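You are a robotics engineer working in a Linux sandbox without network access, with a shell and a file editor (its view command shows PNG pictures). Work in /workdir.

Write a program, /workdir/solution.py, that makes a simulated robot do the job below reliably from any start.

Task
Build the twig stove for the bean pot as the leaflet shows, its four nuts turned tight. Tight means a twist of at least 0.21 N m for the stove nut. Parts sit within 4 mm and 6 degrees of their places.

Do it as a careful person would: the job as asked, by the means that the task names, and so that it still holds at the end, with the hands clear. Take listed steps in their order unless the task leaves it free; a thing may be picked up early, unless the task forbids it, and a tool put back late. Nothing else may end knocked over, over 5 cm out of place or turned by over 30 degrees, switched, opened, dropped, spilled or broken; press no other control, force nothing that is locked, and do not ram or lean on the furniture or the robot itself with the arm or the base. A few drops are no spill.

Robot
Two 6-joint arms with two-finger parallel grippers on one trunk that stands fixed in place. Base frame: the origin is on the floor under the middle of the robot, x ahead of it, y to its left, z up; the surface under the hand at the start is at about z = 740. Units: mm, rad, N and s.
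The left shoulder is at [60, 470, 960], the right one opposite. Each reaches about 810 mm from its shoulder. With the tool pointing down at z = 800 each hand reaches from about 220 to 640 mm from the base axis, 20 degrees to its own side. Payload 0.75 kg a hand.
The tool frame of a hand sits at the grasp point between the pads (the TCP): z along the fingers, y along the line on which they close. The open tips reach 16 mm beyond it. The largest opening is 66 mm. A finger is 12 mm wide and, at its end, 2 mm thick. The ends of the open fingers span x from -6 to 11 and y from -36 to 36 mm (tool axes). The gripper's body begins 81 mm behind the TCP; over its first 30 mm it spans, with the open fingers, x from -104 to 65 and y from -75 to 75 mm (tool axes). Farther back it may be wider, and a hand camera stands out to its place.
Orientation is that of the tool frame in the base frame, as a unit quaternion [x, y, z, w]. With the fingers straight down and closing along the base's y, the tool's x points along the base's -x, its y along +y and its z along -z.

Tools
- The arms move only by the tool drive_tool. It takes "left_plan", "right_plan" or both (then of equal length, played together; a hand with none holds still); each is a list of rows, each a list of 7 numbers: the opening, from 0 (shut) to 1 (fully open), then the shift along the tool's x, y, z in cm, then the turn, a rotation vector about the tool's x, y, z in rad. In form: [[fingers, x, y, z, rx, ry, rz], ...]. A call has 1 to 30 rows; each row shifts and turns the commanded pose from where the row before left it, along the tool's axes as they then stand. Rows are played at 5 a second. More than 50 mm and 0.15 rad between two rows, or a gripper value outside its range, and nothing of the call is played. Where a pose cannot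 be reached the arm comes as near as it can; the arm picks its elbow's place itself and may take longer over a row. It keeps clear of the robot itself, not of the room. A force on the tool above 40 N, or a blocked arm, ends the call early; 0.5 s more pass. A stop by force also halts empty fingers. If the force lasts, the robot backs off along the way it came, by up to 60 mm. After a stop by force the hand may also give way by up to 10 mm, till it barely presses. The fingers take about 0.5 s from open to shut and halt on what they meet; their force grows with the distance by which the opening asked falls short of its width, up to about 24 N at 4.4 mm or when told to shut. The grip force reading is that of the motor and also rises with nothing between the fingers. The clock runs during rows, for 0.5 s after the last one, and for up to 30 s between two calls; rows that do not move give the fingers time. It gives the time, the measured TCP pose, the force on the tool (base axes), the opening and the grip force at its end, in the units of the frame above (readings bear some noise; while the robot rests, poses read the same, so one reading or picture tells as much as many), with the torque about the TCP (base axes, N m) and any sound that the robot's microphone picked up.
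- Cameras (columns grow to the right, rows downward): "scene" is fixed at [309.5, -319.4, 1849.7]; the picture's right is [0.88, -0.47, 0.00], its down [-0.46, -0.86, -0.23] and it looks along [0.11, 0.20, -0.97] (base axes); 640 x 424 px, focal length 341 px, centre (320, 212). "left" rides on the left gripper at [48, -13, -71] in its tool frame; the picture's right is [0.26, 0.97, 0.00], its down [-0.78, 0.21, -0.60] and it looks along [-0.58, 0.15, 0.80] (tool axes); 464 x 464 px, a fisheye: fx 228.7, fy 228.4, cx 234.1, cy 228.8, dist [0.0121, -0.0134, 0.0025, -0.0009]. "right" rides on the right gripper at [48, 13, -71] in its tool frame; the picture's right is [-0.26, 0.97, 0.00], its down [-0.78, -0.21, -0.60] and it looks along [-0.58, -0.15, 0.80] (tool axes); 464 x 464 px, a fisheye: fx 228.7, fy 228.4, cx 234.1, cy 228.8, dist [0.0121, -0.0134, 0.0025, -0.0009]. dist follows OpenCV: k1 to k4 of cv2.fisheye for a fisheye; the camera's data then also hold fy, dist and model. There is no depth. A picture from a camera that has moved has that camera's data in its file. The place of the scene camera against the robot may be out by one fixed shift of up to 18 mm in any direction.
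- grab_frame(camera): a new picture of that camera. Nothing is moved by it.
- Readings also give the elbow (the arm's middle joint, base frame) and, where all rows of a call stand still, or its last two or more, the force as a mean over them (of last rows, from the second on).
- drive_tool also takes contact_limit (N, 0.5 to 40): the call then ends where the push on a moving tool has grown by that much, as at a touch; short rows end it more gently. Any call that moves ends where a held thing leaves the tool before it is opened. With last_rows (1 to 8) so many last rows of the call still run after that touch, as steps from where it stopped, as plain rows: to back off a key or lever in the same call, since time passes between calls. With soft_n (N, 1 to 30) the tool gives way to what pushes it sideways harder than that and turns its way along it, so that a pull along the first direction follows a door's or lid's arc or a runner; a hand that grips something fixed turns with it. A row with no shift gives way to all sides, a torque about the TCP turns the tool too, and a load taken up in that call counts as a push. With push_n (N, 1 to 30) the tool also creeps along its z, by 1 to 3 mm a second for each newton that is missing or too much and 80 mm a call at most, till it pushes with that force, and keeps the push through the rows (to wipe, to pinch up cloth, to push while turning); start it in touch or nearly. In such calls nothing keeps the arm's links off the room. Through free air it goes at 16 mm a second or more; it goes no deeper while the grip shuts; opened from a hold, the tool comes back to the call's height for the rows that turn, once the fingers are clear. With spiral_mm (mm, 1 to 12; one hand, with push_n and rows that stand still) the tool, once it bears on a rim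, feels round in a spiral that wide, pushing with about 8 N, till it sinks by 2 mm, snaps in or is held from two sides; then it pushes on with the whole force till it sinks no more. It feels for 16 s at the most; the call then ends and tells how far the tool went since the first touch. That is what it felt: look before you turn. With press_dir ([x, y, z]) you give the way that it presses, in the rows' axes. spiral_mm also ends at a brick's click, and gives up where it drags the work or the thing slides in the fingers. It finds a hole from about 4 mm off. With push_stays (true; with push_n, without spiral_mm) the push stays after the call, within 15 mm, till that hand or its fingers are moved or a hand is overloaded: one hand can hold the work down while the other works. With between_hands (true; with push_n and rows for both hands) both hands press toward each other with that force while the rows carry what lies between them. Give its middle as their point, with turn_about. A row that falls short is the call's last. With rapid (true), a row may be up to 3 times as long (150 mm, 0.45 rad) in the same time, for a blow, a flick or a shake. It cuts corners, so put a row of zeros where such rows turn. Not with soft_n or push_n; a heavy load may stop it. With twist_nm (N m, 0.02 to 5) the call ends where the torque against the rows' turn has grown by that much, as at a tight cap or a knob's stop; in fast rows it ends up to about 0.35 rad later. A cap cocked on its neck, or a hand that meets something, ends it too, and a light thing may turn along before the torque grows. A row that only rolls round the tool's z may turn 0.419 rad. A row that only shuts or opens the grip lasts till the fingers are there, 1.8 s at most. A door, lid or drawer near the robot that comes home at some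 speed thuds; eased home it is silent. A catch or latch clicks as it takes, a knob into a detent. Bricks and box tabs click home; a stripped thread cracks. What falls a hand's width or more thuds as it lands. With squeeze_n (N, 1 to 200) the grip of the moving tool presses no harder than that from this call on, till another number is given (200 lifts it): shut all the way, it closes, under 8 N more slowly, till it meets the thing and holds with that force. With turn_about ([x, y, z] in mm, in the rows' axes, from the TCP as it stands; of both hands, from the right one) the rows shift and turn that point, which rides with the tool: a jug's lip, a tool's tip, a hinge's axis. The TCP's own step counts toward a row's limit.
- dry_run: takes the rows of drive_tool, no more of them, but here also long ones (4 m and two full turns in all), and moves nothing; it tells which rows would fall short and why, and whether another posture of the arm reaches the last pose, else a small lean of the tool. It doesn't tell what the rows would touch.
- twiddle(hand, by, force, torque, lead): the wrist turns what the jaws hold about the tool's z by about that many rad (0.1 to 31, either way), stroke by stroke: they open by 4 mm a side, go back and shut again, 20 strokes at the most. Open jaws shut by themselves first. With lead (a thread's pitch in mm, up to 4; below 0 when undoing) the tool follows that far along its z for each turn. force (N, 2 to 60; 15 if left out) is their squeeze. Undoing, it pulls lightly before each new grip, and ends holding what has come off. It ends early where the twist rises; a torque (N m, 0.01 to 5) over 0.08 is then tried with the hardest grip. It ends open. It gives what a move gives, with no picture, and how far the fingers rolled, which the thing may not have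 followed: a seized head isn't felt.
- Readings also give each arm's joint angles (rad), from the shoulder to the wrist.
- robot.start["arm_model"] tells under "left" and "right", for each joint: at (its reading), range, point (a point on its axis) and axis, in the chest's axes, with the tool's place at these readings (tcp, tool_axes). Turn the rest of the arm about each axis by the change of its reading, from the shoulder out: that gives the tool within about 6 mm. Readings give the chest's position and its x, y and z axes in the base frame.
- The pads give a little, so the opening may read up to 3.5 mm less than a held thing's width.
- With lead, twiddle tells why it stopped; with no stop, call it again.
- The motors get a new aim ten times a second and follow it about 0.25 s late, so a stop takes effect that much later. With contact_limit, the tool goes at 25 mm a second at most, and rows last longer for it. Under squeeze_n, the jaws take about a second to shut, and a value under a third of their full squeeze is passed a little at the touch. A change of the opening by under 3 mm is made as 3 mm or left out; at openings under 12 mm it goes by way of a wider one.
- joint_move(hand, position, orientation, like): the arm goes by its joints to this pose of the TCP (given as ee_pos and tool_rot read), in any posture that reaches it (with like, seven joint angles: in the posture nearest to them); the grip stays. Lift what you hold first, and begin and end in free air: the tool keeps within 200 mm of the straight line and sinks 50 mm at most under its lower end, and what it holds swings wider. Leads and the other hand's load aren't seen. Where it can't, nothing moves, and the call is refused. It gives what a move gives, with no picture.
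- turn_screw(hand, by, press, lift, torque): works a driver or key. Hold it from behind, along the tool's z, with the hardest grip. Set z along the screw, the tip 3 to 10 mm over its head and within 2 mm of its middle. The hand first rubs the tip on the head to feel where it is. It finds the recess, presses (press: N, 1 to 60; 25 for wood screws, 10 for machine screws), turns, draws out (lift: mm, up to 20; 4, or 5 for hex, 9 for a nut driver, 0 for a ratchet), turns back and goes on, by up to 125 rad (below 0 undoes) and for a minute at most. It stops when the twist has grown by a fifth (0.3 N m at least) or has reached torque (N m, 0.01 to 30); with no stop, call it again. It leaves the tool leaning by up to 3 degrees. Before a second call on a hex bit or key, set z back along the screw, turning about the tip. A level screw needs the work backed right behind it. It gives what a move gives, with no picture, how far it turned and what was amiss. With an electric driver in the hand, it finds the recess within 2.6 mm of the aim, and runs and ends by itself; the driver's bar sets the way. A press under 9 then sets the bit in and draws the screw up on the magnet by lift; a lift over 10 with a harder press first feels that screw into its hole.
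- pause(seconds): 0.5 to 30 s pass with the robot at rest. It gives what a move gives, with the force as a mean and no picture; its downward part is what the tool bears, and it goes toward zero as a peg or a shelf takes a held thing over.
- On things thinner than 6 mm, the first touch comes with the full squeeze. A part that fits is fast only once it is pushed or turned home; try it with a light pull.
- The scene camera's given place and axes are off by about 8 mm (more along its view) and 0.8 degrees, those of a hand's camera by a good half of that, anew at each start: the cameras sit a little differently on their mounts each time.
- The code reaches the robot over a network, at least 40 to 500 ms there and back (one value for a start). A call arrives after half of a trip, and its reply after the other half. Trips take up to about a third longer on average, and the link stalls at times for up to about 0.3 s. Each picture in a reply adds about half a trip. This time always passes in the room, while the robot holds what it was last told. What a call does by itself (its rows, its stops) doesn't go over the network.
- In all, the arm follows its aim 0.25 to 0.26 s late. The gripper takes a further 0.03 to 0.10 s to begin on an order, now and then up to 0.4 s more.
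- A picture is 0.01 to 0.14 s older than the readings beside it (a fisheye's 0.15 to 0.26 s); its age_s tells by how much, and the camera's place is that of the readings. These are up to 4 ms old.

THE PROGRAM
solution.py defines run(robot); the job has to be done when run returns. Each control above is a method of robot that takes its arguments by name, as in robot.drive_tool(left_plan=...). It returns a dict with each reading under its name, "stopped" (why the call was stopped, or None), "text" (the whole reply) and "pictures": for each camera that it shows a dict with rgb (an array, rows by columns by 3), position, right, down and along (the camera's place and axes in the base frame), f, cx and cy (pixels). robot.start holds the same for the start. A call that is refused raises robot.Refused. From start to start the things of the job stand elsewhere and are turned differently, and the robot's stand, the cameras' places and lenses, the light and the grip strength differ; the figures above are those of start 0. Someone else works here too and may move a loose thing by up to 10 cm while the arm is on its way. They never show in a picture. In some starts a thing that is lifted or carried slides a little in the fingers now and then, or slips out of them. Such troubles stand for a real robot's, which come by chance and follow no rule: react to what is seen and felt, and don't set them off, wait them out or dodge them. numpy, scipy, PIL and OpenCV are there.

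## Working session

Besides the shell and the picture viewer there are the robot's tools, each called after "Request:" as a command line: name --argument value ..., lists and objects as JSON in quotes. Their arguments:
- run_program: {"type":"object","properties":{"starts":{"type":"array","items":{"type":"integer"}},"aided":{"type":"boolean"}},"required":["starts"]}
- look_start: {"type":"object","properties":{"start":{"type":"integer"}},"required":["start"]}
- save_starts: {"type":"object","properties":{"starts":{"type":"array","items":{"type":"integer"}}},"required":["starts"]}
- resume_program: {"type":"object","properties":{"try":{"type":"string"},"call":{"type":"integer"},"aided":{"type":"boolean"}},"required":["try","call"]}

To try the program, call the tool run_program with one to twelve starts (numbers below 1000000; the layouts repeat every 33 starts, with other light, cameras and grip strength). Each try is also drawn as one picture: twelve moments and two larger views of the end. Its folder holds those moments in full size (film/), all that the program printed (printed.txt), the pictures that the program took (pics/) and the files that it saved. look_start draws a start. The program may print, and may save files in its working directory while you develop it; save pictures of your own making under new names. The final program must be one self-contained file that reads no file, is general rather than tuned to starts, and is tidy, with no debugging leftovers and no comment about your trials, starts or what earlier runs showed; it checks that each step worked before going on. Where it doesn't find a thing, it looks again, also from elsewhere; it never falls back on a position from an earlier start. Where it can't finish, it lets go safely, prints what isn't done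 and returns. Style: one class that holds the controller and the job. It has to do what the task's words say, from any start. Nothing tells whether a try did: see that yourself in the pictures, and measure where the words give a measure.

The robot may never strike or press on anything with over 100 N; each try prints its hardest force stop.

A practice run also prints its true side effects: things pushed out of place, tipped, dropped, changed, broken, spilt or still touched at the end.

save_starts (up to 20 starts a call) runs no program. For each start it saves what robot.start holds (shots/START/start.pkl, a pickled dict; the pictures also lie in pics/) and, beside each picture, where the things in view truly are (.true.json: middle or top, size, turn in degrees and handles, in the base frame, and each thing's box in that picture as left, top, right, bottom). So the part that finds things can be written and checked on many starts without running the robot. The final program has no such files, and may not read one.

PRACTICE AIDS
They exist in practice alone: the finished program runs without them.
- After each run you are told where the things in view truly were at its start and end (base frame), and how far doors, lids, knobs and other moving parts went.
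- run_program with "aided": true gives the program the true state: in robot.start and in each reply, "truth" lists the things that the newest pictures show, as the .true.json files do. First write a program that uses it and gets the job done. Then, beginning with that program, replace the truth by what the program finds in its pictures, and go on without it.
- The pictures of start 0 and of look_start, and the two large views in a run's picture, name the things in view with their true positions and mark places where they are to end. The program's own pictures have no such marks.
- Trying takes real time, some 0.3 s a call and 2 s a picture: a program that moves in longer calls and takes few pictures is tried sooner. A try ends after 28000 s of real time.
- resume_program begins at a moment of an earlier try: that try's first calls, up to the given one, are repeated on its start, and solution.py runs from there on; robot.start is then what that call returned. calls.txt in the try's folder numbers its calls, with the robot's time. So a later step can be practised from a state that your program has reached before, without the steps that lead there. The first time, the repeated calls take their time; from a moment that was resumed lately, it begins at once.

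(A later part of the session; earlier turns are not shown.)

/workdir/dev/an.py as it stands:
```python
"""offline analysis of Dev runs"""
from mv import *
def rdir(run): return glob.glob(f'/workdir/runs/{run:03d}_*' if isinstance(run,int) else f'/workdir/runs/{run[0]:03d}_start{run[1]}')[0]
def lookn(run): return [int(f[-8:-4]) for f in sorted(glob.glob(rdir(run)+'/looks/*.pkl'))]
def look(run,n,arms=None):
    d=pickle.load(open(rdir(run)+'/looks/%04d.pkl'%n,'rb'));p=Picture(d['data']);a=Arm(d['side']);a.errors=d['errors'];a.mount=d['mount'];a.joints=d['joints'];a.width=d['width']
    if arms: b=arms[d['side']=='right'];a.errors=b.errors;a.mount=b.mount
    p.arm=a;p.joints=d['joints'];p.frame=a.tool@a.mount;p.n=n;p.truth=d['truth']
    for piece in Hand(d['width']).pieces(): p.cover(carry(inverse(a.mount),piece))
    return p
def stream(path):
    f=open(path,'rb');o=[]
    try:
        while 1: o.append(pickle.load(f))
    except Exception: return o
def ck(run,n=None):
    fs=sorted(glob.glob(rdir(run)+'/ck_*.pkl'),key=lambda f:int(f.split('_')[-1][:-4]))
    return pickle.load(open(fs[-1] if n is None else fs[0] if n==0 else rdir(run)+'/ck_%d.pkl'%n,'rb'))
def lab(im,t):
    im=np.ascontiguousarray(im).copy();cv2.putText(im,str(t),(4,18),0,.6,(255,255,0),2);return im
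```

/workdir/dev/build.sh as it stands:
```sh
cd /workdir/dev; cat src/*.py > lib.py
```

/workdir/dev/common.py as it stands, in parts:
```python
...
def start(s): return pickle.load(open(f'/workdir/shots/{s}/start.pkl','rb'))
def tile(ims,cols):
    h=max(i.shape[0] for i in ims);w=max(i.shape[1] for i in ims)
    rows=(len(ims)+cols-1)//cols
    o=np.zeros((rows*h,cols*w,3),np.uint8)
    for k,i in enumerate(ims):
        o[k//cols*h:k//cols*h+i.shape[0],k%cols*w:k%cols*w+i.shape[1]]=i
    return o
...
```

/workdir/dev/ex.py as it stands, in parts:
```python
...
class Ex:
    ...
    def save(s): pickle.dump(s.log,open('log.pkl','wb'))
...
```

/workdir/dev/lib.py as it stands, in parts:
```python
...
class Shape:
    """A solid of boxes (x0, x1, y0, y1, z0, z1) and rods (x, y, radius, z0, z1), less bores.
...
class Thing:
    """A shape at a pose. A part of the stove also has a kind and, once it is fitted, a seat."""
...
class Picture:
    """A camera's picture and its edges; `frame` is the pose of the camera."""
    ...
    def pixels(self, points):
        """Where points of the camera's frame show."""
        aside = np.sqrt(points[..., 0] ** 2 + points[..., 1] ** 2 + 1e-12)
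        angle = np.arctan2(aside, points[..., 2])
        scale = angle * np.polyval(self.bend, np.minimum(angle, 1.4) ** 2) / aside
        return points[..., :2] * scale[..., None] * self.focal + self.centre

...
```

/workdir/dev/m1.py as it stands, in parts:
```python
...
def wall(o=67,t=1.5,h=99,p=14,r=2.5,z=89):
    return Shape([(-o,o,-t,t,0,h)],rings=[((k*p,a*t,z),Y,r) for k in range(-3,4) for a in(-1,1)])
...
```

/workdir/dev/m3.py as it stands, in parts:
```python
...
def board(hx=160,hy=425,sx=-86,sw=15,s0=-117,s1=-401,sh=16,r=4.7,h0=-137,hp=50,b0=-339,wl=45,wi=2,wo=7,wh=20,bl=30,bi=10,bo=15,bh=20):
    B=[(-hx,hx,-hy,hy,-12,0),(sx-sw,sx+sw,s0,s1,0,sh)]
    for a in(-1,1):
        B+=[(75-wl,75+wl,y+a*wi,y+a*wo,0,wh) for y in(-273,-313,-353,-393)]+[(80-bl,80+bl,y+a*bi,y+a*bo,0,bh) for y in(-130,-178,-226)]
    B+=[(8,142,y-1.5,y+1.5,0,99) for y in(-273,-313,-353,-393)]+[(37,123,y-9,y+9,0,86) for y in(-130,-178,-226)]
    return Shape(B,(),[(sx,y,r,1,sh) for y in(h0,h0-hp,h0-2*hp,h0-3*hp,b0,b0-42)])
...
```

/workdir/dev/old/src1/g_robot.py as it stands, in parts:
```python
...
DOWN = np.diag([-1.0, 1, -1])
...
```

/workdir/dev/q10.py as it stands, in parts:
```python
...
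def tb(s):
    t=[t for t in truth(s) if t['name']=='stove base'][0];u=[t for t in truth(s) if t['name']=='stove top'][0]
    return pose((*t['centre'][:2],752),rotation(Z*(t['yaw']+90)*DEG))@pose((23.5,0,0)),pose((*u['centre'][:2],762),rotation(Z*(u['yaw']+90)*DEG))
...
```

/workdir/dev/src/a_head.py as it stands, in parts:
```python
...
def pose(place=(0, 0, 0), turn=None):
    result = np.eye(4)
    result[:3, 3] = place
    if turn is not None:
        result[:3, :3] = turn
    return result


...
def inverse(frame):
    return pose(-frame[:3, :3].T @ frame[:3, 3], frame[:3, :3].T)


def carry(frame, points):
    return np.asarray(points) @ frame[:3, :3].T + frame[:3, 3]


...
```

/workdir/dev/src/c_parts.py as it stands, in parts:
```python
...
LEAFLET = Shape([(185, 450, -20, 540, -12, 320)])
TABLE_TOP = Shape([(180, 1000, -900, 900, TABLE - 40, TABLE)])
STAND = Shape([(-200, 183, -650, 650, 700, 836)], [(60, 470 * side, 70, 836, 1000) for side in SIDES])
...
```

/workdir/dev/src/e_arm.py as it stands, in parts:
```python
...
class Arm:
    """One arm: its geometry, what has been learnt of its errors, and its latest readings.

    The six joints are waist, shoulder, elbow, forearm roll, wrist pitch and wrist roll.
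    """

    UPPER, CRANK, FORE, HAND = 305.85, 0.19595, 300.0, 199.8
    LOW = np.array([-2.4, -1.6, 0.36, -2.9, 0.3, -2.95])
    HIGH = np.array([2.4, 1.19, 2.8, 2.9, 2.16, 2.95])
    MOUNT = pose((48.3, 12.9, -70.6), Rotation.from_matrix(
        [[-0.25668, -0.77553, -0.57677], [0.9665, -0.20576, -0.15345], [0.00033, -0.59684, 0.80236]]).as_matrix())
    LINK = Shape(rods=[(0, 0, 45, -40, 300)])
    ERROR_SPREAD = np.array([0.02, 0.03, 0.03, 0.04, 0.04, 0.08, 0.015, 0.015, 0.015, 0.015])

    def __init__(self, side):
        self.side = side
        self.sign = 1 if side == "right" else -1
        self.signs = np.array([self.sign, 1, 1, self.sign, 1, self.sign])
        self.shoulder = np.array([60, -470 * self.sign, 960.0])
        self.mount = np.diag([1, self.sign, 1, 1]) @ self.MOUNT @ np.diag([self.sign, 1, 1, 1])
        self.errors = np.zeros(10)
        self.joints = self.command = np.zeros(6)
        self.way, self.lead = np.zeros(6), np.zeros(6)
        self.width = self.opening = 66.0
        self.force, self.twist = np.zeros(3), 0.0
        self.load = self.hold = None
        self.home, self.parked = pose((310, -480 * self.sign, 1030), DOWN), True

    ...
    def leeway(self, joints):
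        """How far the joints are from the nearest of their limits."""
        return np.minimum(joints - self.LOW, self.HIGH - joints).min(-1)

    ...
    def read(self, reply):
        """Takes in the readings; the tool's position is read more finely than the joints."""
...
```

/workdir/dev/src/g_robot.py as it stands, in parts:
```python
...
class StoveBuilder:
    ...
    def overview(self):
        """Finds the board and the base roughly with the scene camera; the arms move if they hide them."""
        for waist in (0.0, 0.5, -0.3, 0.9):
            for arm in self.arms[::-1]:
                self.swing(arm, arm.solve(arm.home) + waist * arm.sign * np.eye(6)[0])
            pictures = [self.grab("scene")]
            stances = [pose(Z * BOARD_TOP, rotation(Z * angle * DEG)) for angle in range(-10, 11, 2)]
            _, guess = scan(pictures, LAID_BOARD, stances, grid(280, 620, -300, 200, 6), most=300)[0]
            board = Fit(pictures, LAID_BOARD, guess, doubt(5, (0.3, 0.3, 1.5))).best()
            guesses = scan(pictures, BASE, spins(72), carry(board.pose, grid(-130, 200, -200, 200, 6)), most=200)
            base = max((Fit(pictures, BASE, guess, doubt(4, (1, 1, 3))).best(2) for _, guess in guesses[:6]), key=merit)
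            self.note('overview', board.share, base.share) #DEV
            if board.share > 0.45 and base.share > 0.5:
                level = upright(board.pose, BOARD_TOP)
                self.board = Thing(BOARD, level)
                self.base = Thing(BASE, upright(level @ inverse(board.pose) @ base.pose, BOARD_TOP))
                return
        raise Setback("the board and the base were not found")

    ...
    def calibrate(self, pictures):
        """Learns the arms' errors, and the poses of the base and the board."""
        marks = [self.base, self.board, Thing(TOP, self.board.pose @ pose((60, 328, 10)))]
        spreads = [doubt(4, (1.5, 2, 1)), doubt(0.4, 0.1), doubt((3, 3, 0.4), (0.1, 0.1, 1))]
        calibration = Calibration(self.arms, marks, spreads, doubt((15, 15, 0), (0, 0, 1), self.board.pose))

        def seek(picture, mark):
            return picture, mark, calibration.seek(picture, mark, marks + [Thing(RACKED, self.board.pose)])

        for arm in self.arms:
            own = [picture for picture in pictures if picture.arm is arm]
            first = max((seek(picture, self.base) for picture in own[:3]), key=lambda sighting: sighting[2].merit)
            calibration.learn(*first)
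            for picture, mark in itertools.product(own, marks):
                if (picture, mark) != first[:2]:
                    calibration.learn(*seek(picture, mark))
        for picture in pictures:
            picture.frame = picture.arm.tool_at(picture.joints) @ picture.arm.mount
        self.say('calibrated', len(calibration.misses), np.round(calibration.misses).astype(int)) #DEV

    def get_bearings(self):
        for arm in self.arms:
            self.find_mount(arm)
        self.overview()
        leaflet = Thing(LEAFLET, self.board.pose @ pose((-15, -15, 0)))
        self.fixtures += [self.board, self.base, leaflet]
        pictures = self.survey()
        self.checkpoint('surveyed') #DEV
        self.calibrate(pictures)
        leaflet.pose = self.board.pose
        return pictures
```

View /workdir/view/a.png

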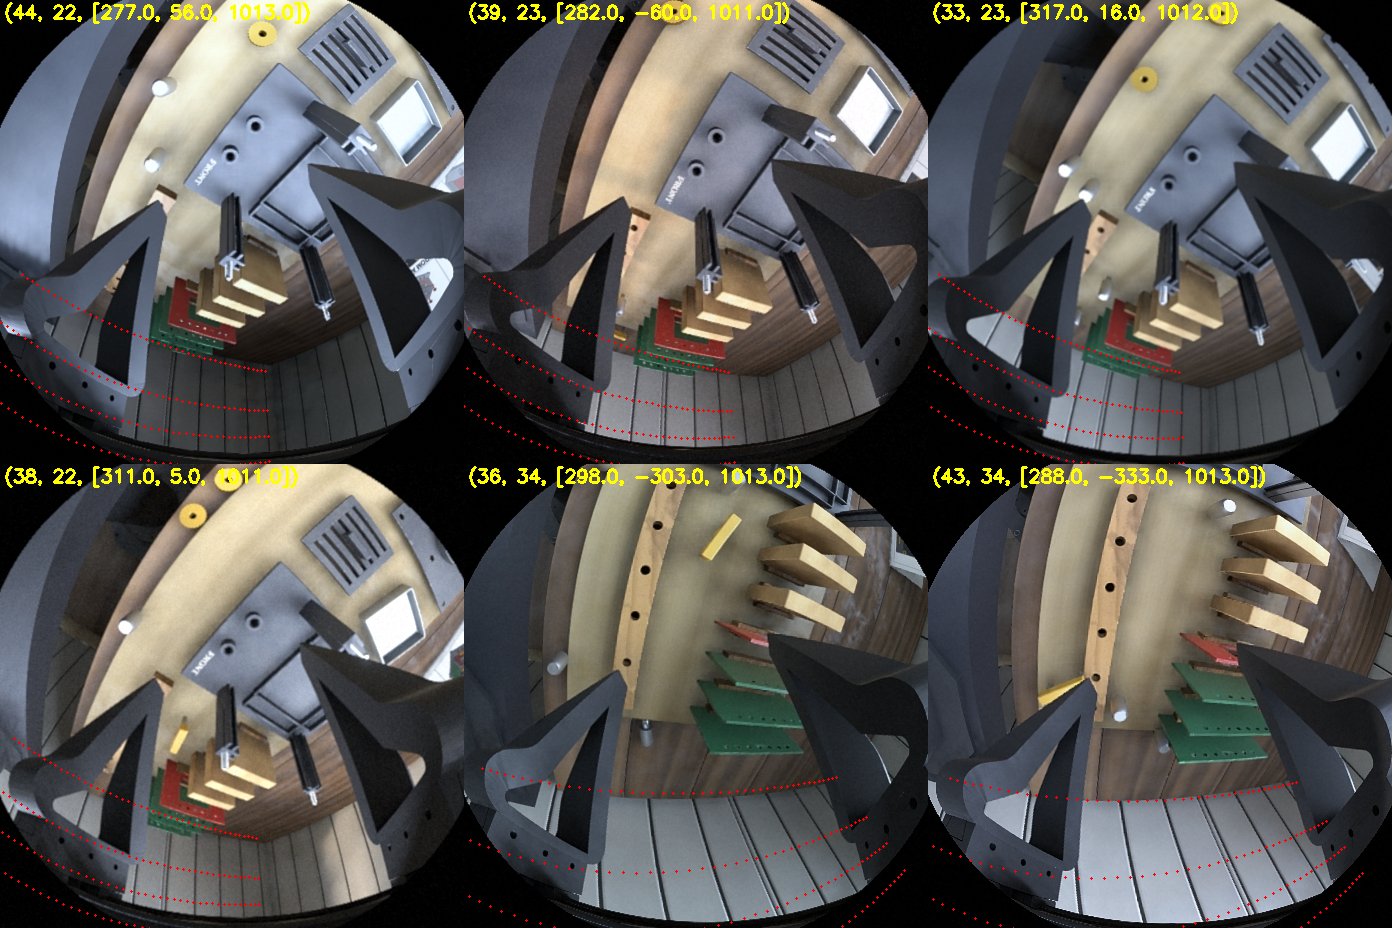

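```bash
cd /workdir/dev; cat > q12.py <<'E'
from q10 import *
# rectify the scene pictures onto the plane y = wall - d
c=[]
for s in range(33):
    B,T=tb(s);K=T@pose((-60,-328,-10));p=Picture(start(s)['pictures']['scene']);yn=-8+50*round((K[1,3]+8)/50-.11);xn=382+50*round((K[0,3]-382)/50)
    c.append((p.eye[1]-yn,s,p,xn,yn))
ims=[]
for d,s,p,xn,yn in sorted(c,key=lambda a:a[0]):
    xs,zs=np.meshgrid(np.arange(-600,500,4.),np.arange(1500,740,-4.))
    pts=np.dstack([xs+xn,0*xs+yn-620,zs]);q=carry(inverse(p.frame),pts);u=p.pixels(q).astype(np.float32)
    im=cv2.remap(p.rgb,u,None,cv2.INTER_LINEAR)
    if (im[40:90].max(2)>0).mean()>.25: ims.append(lab(im,(s,int(d),int(p.eye[2]))))
print(len(ims));save('a.png',tile(ims[:8]+ims[-7:] if len(ims)>15 else ims,5))
E
python3 q12.py
```

```text
3
```

View /workdir/view/a.png

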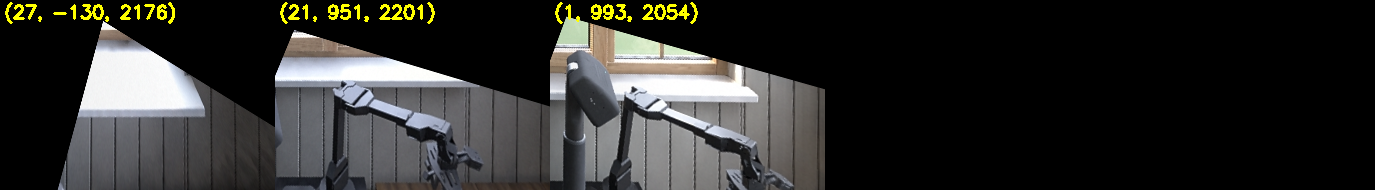

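```bash
cd /workdir/dev; cat > q12.py <<'E'
from q10 import *
ims=[]
for s in range(33):
    B,T=tb(s);K=T@pose((-60,-328,-10));p=Picture(start(s)['pictures']['scene'])
    ys,xs=np.meshgrid(np.arange(-400,-850,-3.),np.arange(600,-300,-4.))
    pts=np.dstack([xs+K[0,3],ys+K[1,3],0*xs+740]);q=carry(inverse(p.frame),pts);u=p.pixels(q).astype(np.float32)
    im=cv2.remap(p.rgb,u,None,cv2.INTER_LINEAR);im[::6,67]=(255,0,0)
    ims.append(lab(im,(s,int(K[1,3]))))
save('a.png',tile(ims,9))
save('b.png',tile([lab(start(s)['pictures']['scene']['rgb'],s) for s in (1,21,27,34)],2))
E
python3 q12.py
```

```text
(no output)
```

View /workdir/view/a.png

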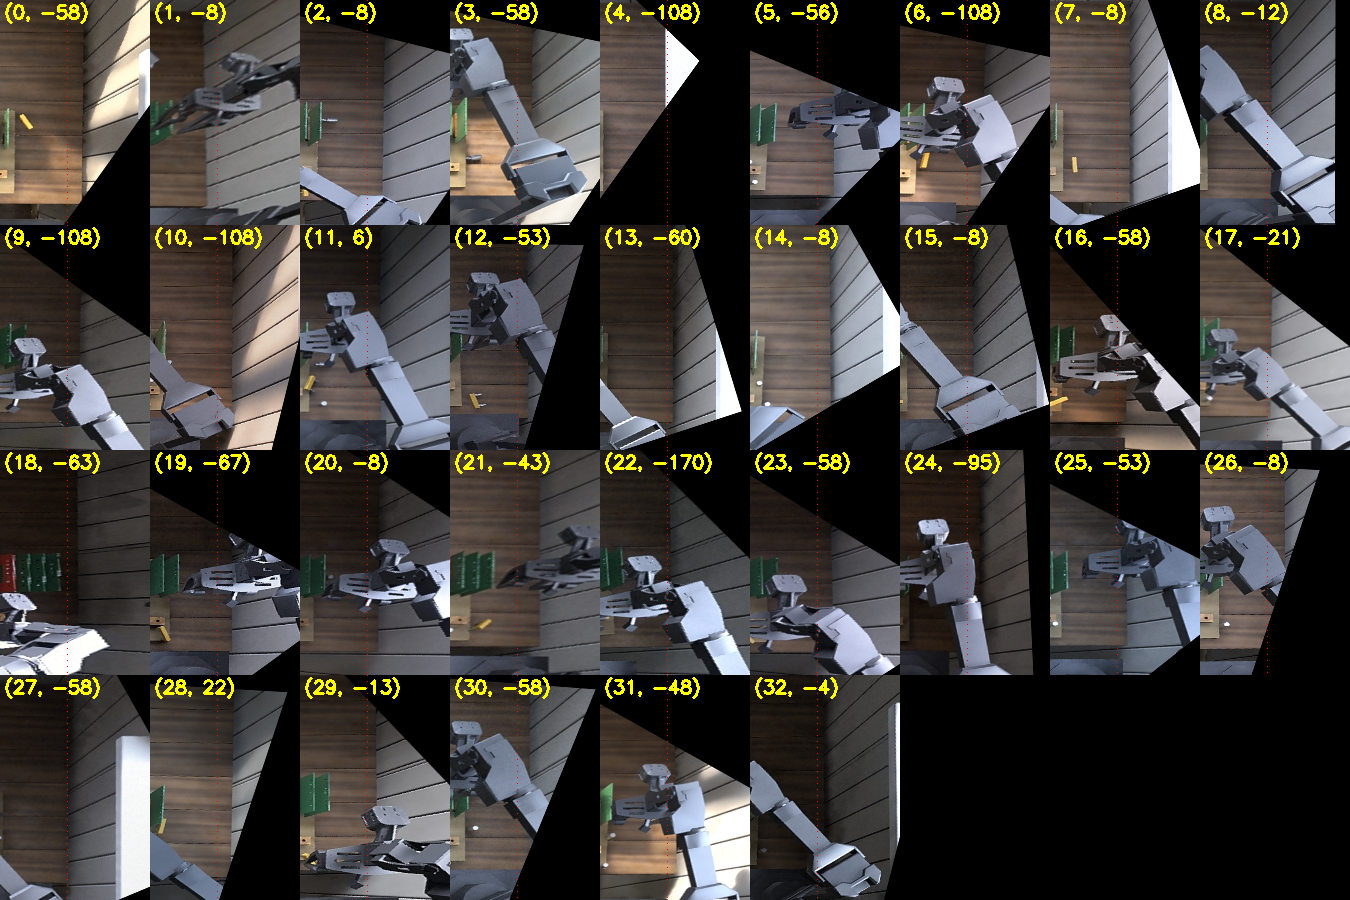

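View /workdir/view/b.png

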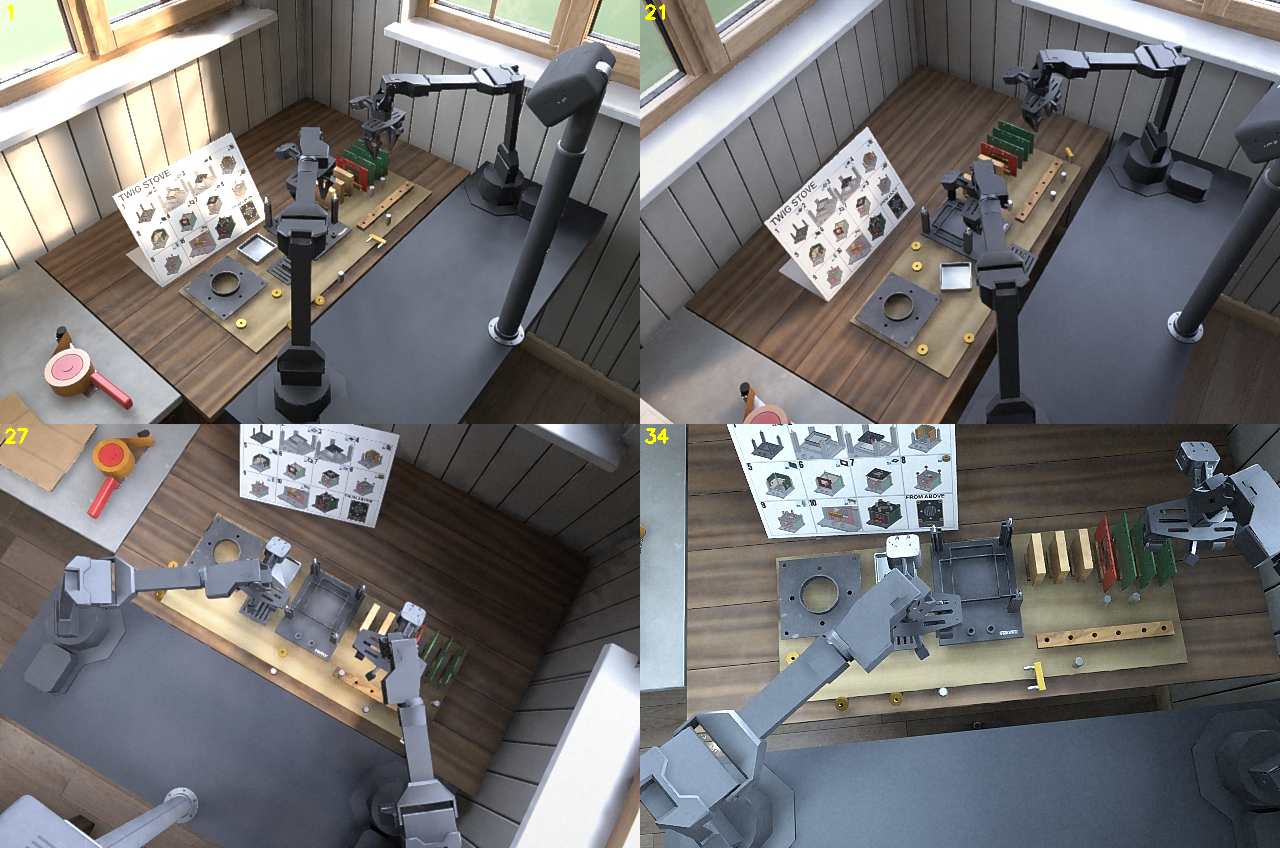

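```bash
cd /workdir/dev; python3 - <<'E'
import re
def sub(f,a,b):
    s=open(f).read();assert s.count(a)==1,(f,a,s.count(a));open(f,'w').write(s.replace(a,b))
sub('src/c_parts.py','TABLE_TOP = ','WALL_AND_SILL = Shape([(-300, 1000, -700, -615, 0, 1800), (-300, 1000, -700, -545, 1140, 1240)])\nTABLE_TOP = ')
sub('src/e_arm.py','LOW = np.array([-2.4, -1.6,','LOW = np.array([-2.4, -0.21,')
sub('src/e_arm.py','pose((310, -480 * self.sign, 1030), DOWN), True','pose((355, -455 * self.sign, 965), DOWN), True\n        self.elbow_room = np.inf')
sub('src/e_arm.py','''        """How far the joints are from the nearest of their limits."""
        return np.minimum(joints - self.LOW, self.HIGH - joints).min(-1)''','''        """How far the joints are from the nearest of their limits, or from taking the elbow to the wall."""
        outward = -self.sign * np.sin(joints[..., 0]) * (100 + self.UPPER * np.sin(joints[..., 1] + self.CRANK))
        limits = np.minimum(joints - self.LOW, self.HIGH - joints).min(-1)
        return np.minimum(limits, (self.elbow_room - outward) / 150)''')
sub('src/g_robot.py','(0.0, 0.5, -0.3, 0.9)','(0.0, 0.5, 0.9, 0.25)')
sub('src/g_robot.py','''        self.fixtures += [self.board, self.base, leaflet]
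''','''        aside = min(self.board.pose[1, 3], -18)
        self.right.elbow_room = 20 - aside
        self.fixtures += [self.board, self.base, leaflet, Thing(WALL_AND_SILL, pose(Y * aside))]
''')
sub('src/g_robot.py',"self.say('calibrated', len(calibration.misses), np.round(calibration.misses).astype(int))","self.say('calibrated', len(calibration.misses), np.sort(calibration.misses)[-3:].astype(int))")
open('ed.py','w').write('''def sub(f,a,b,n=1):
    f='/workdir/dev/src/'+f if '/' not in f else f
    s=open(f).read();assert s.count(a)==n,(f,a,s.count(a));open(f,'w').write(s.replace(a,b))
''')
E
sh build.sh
```

```text
(no output)
```

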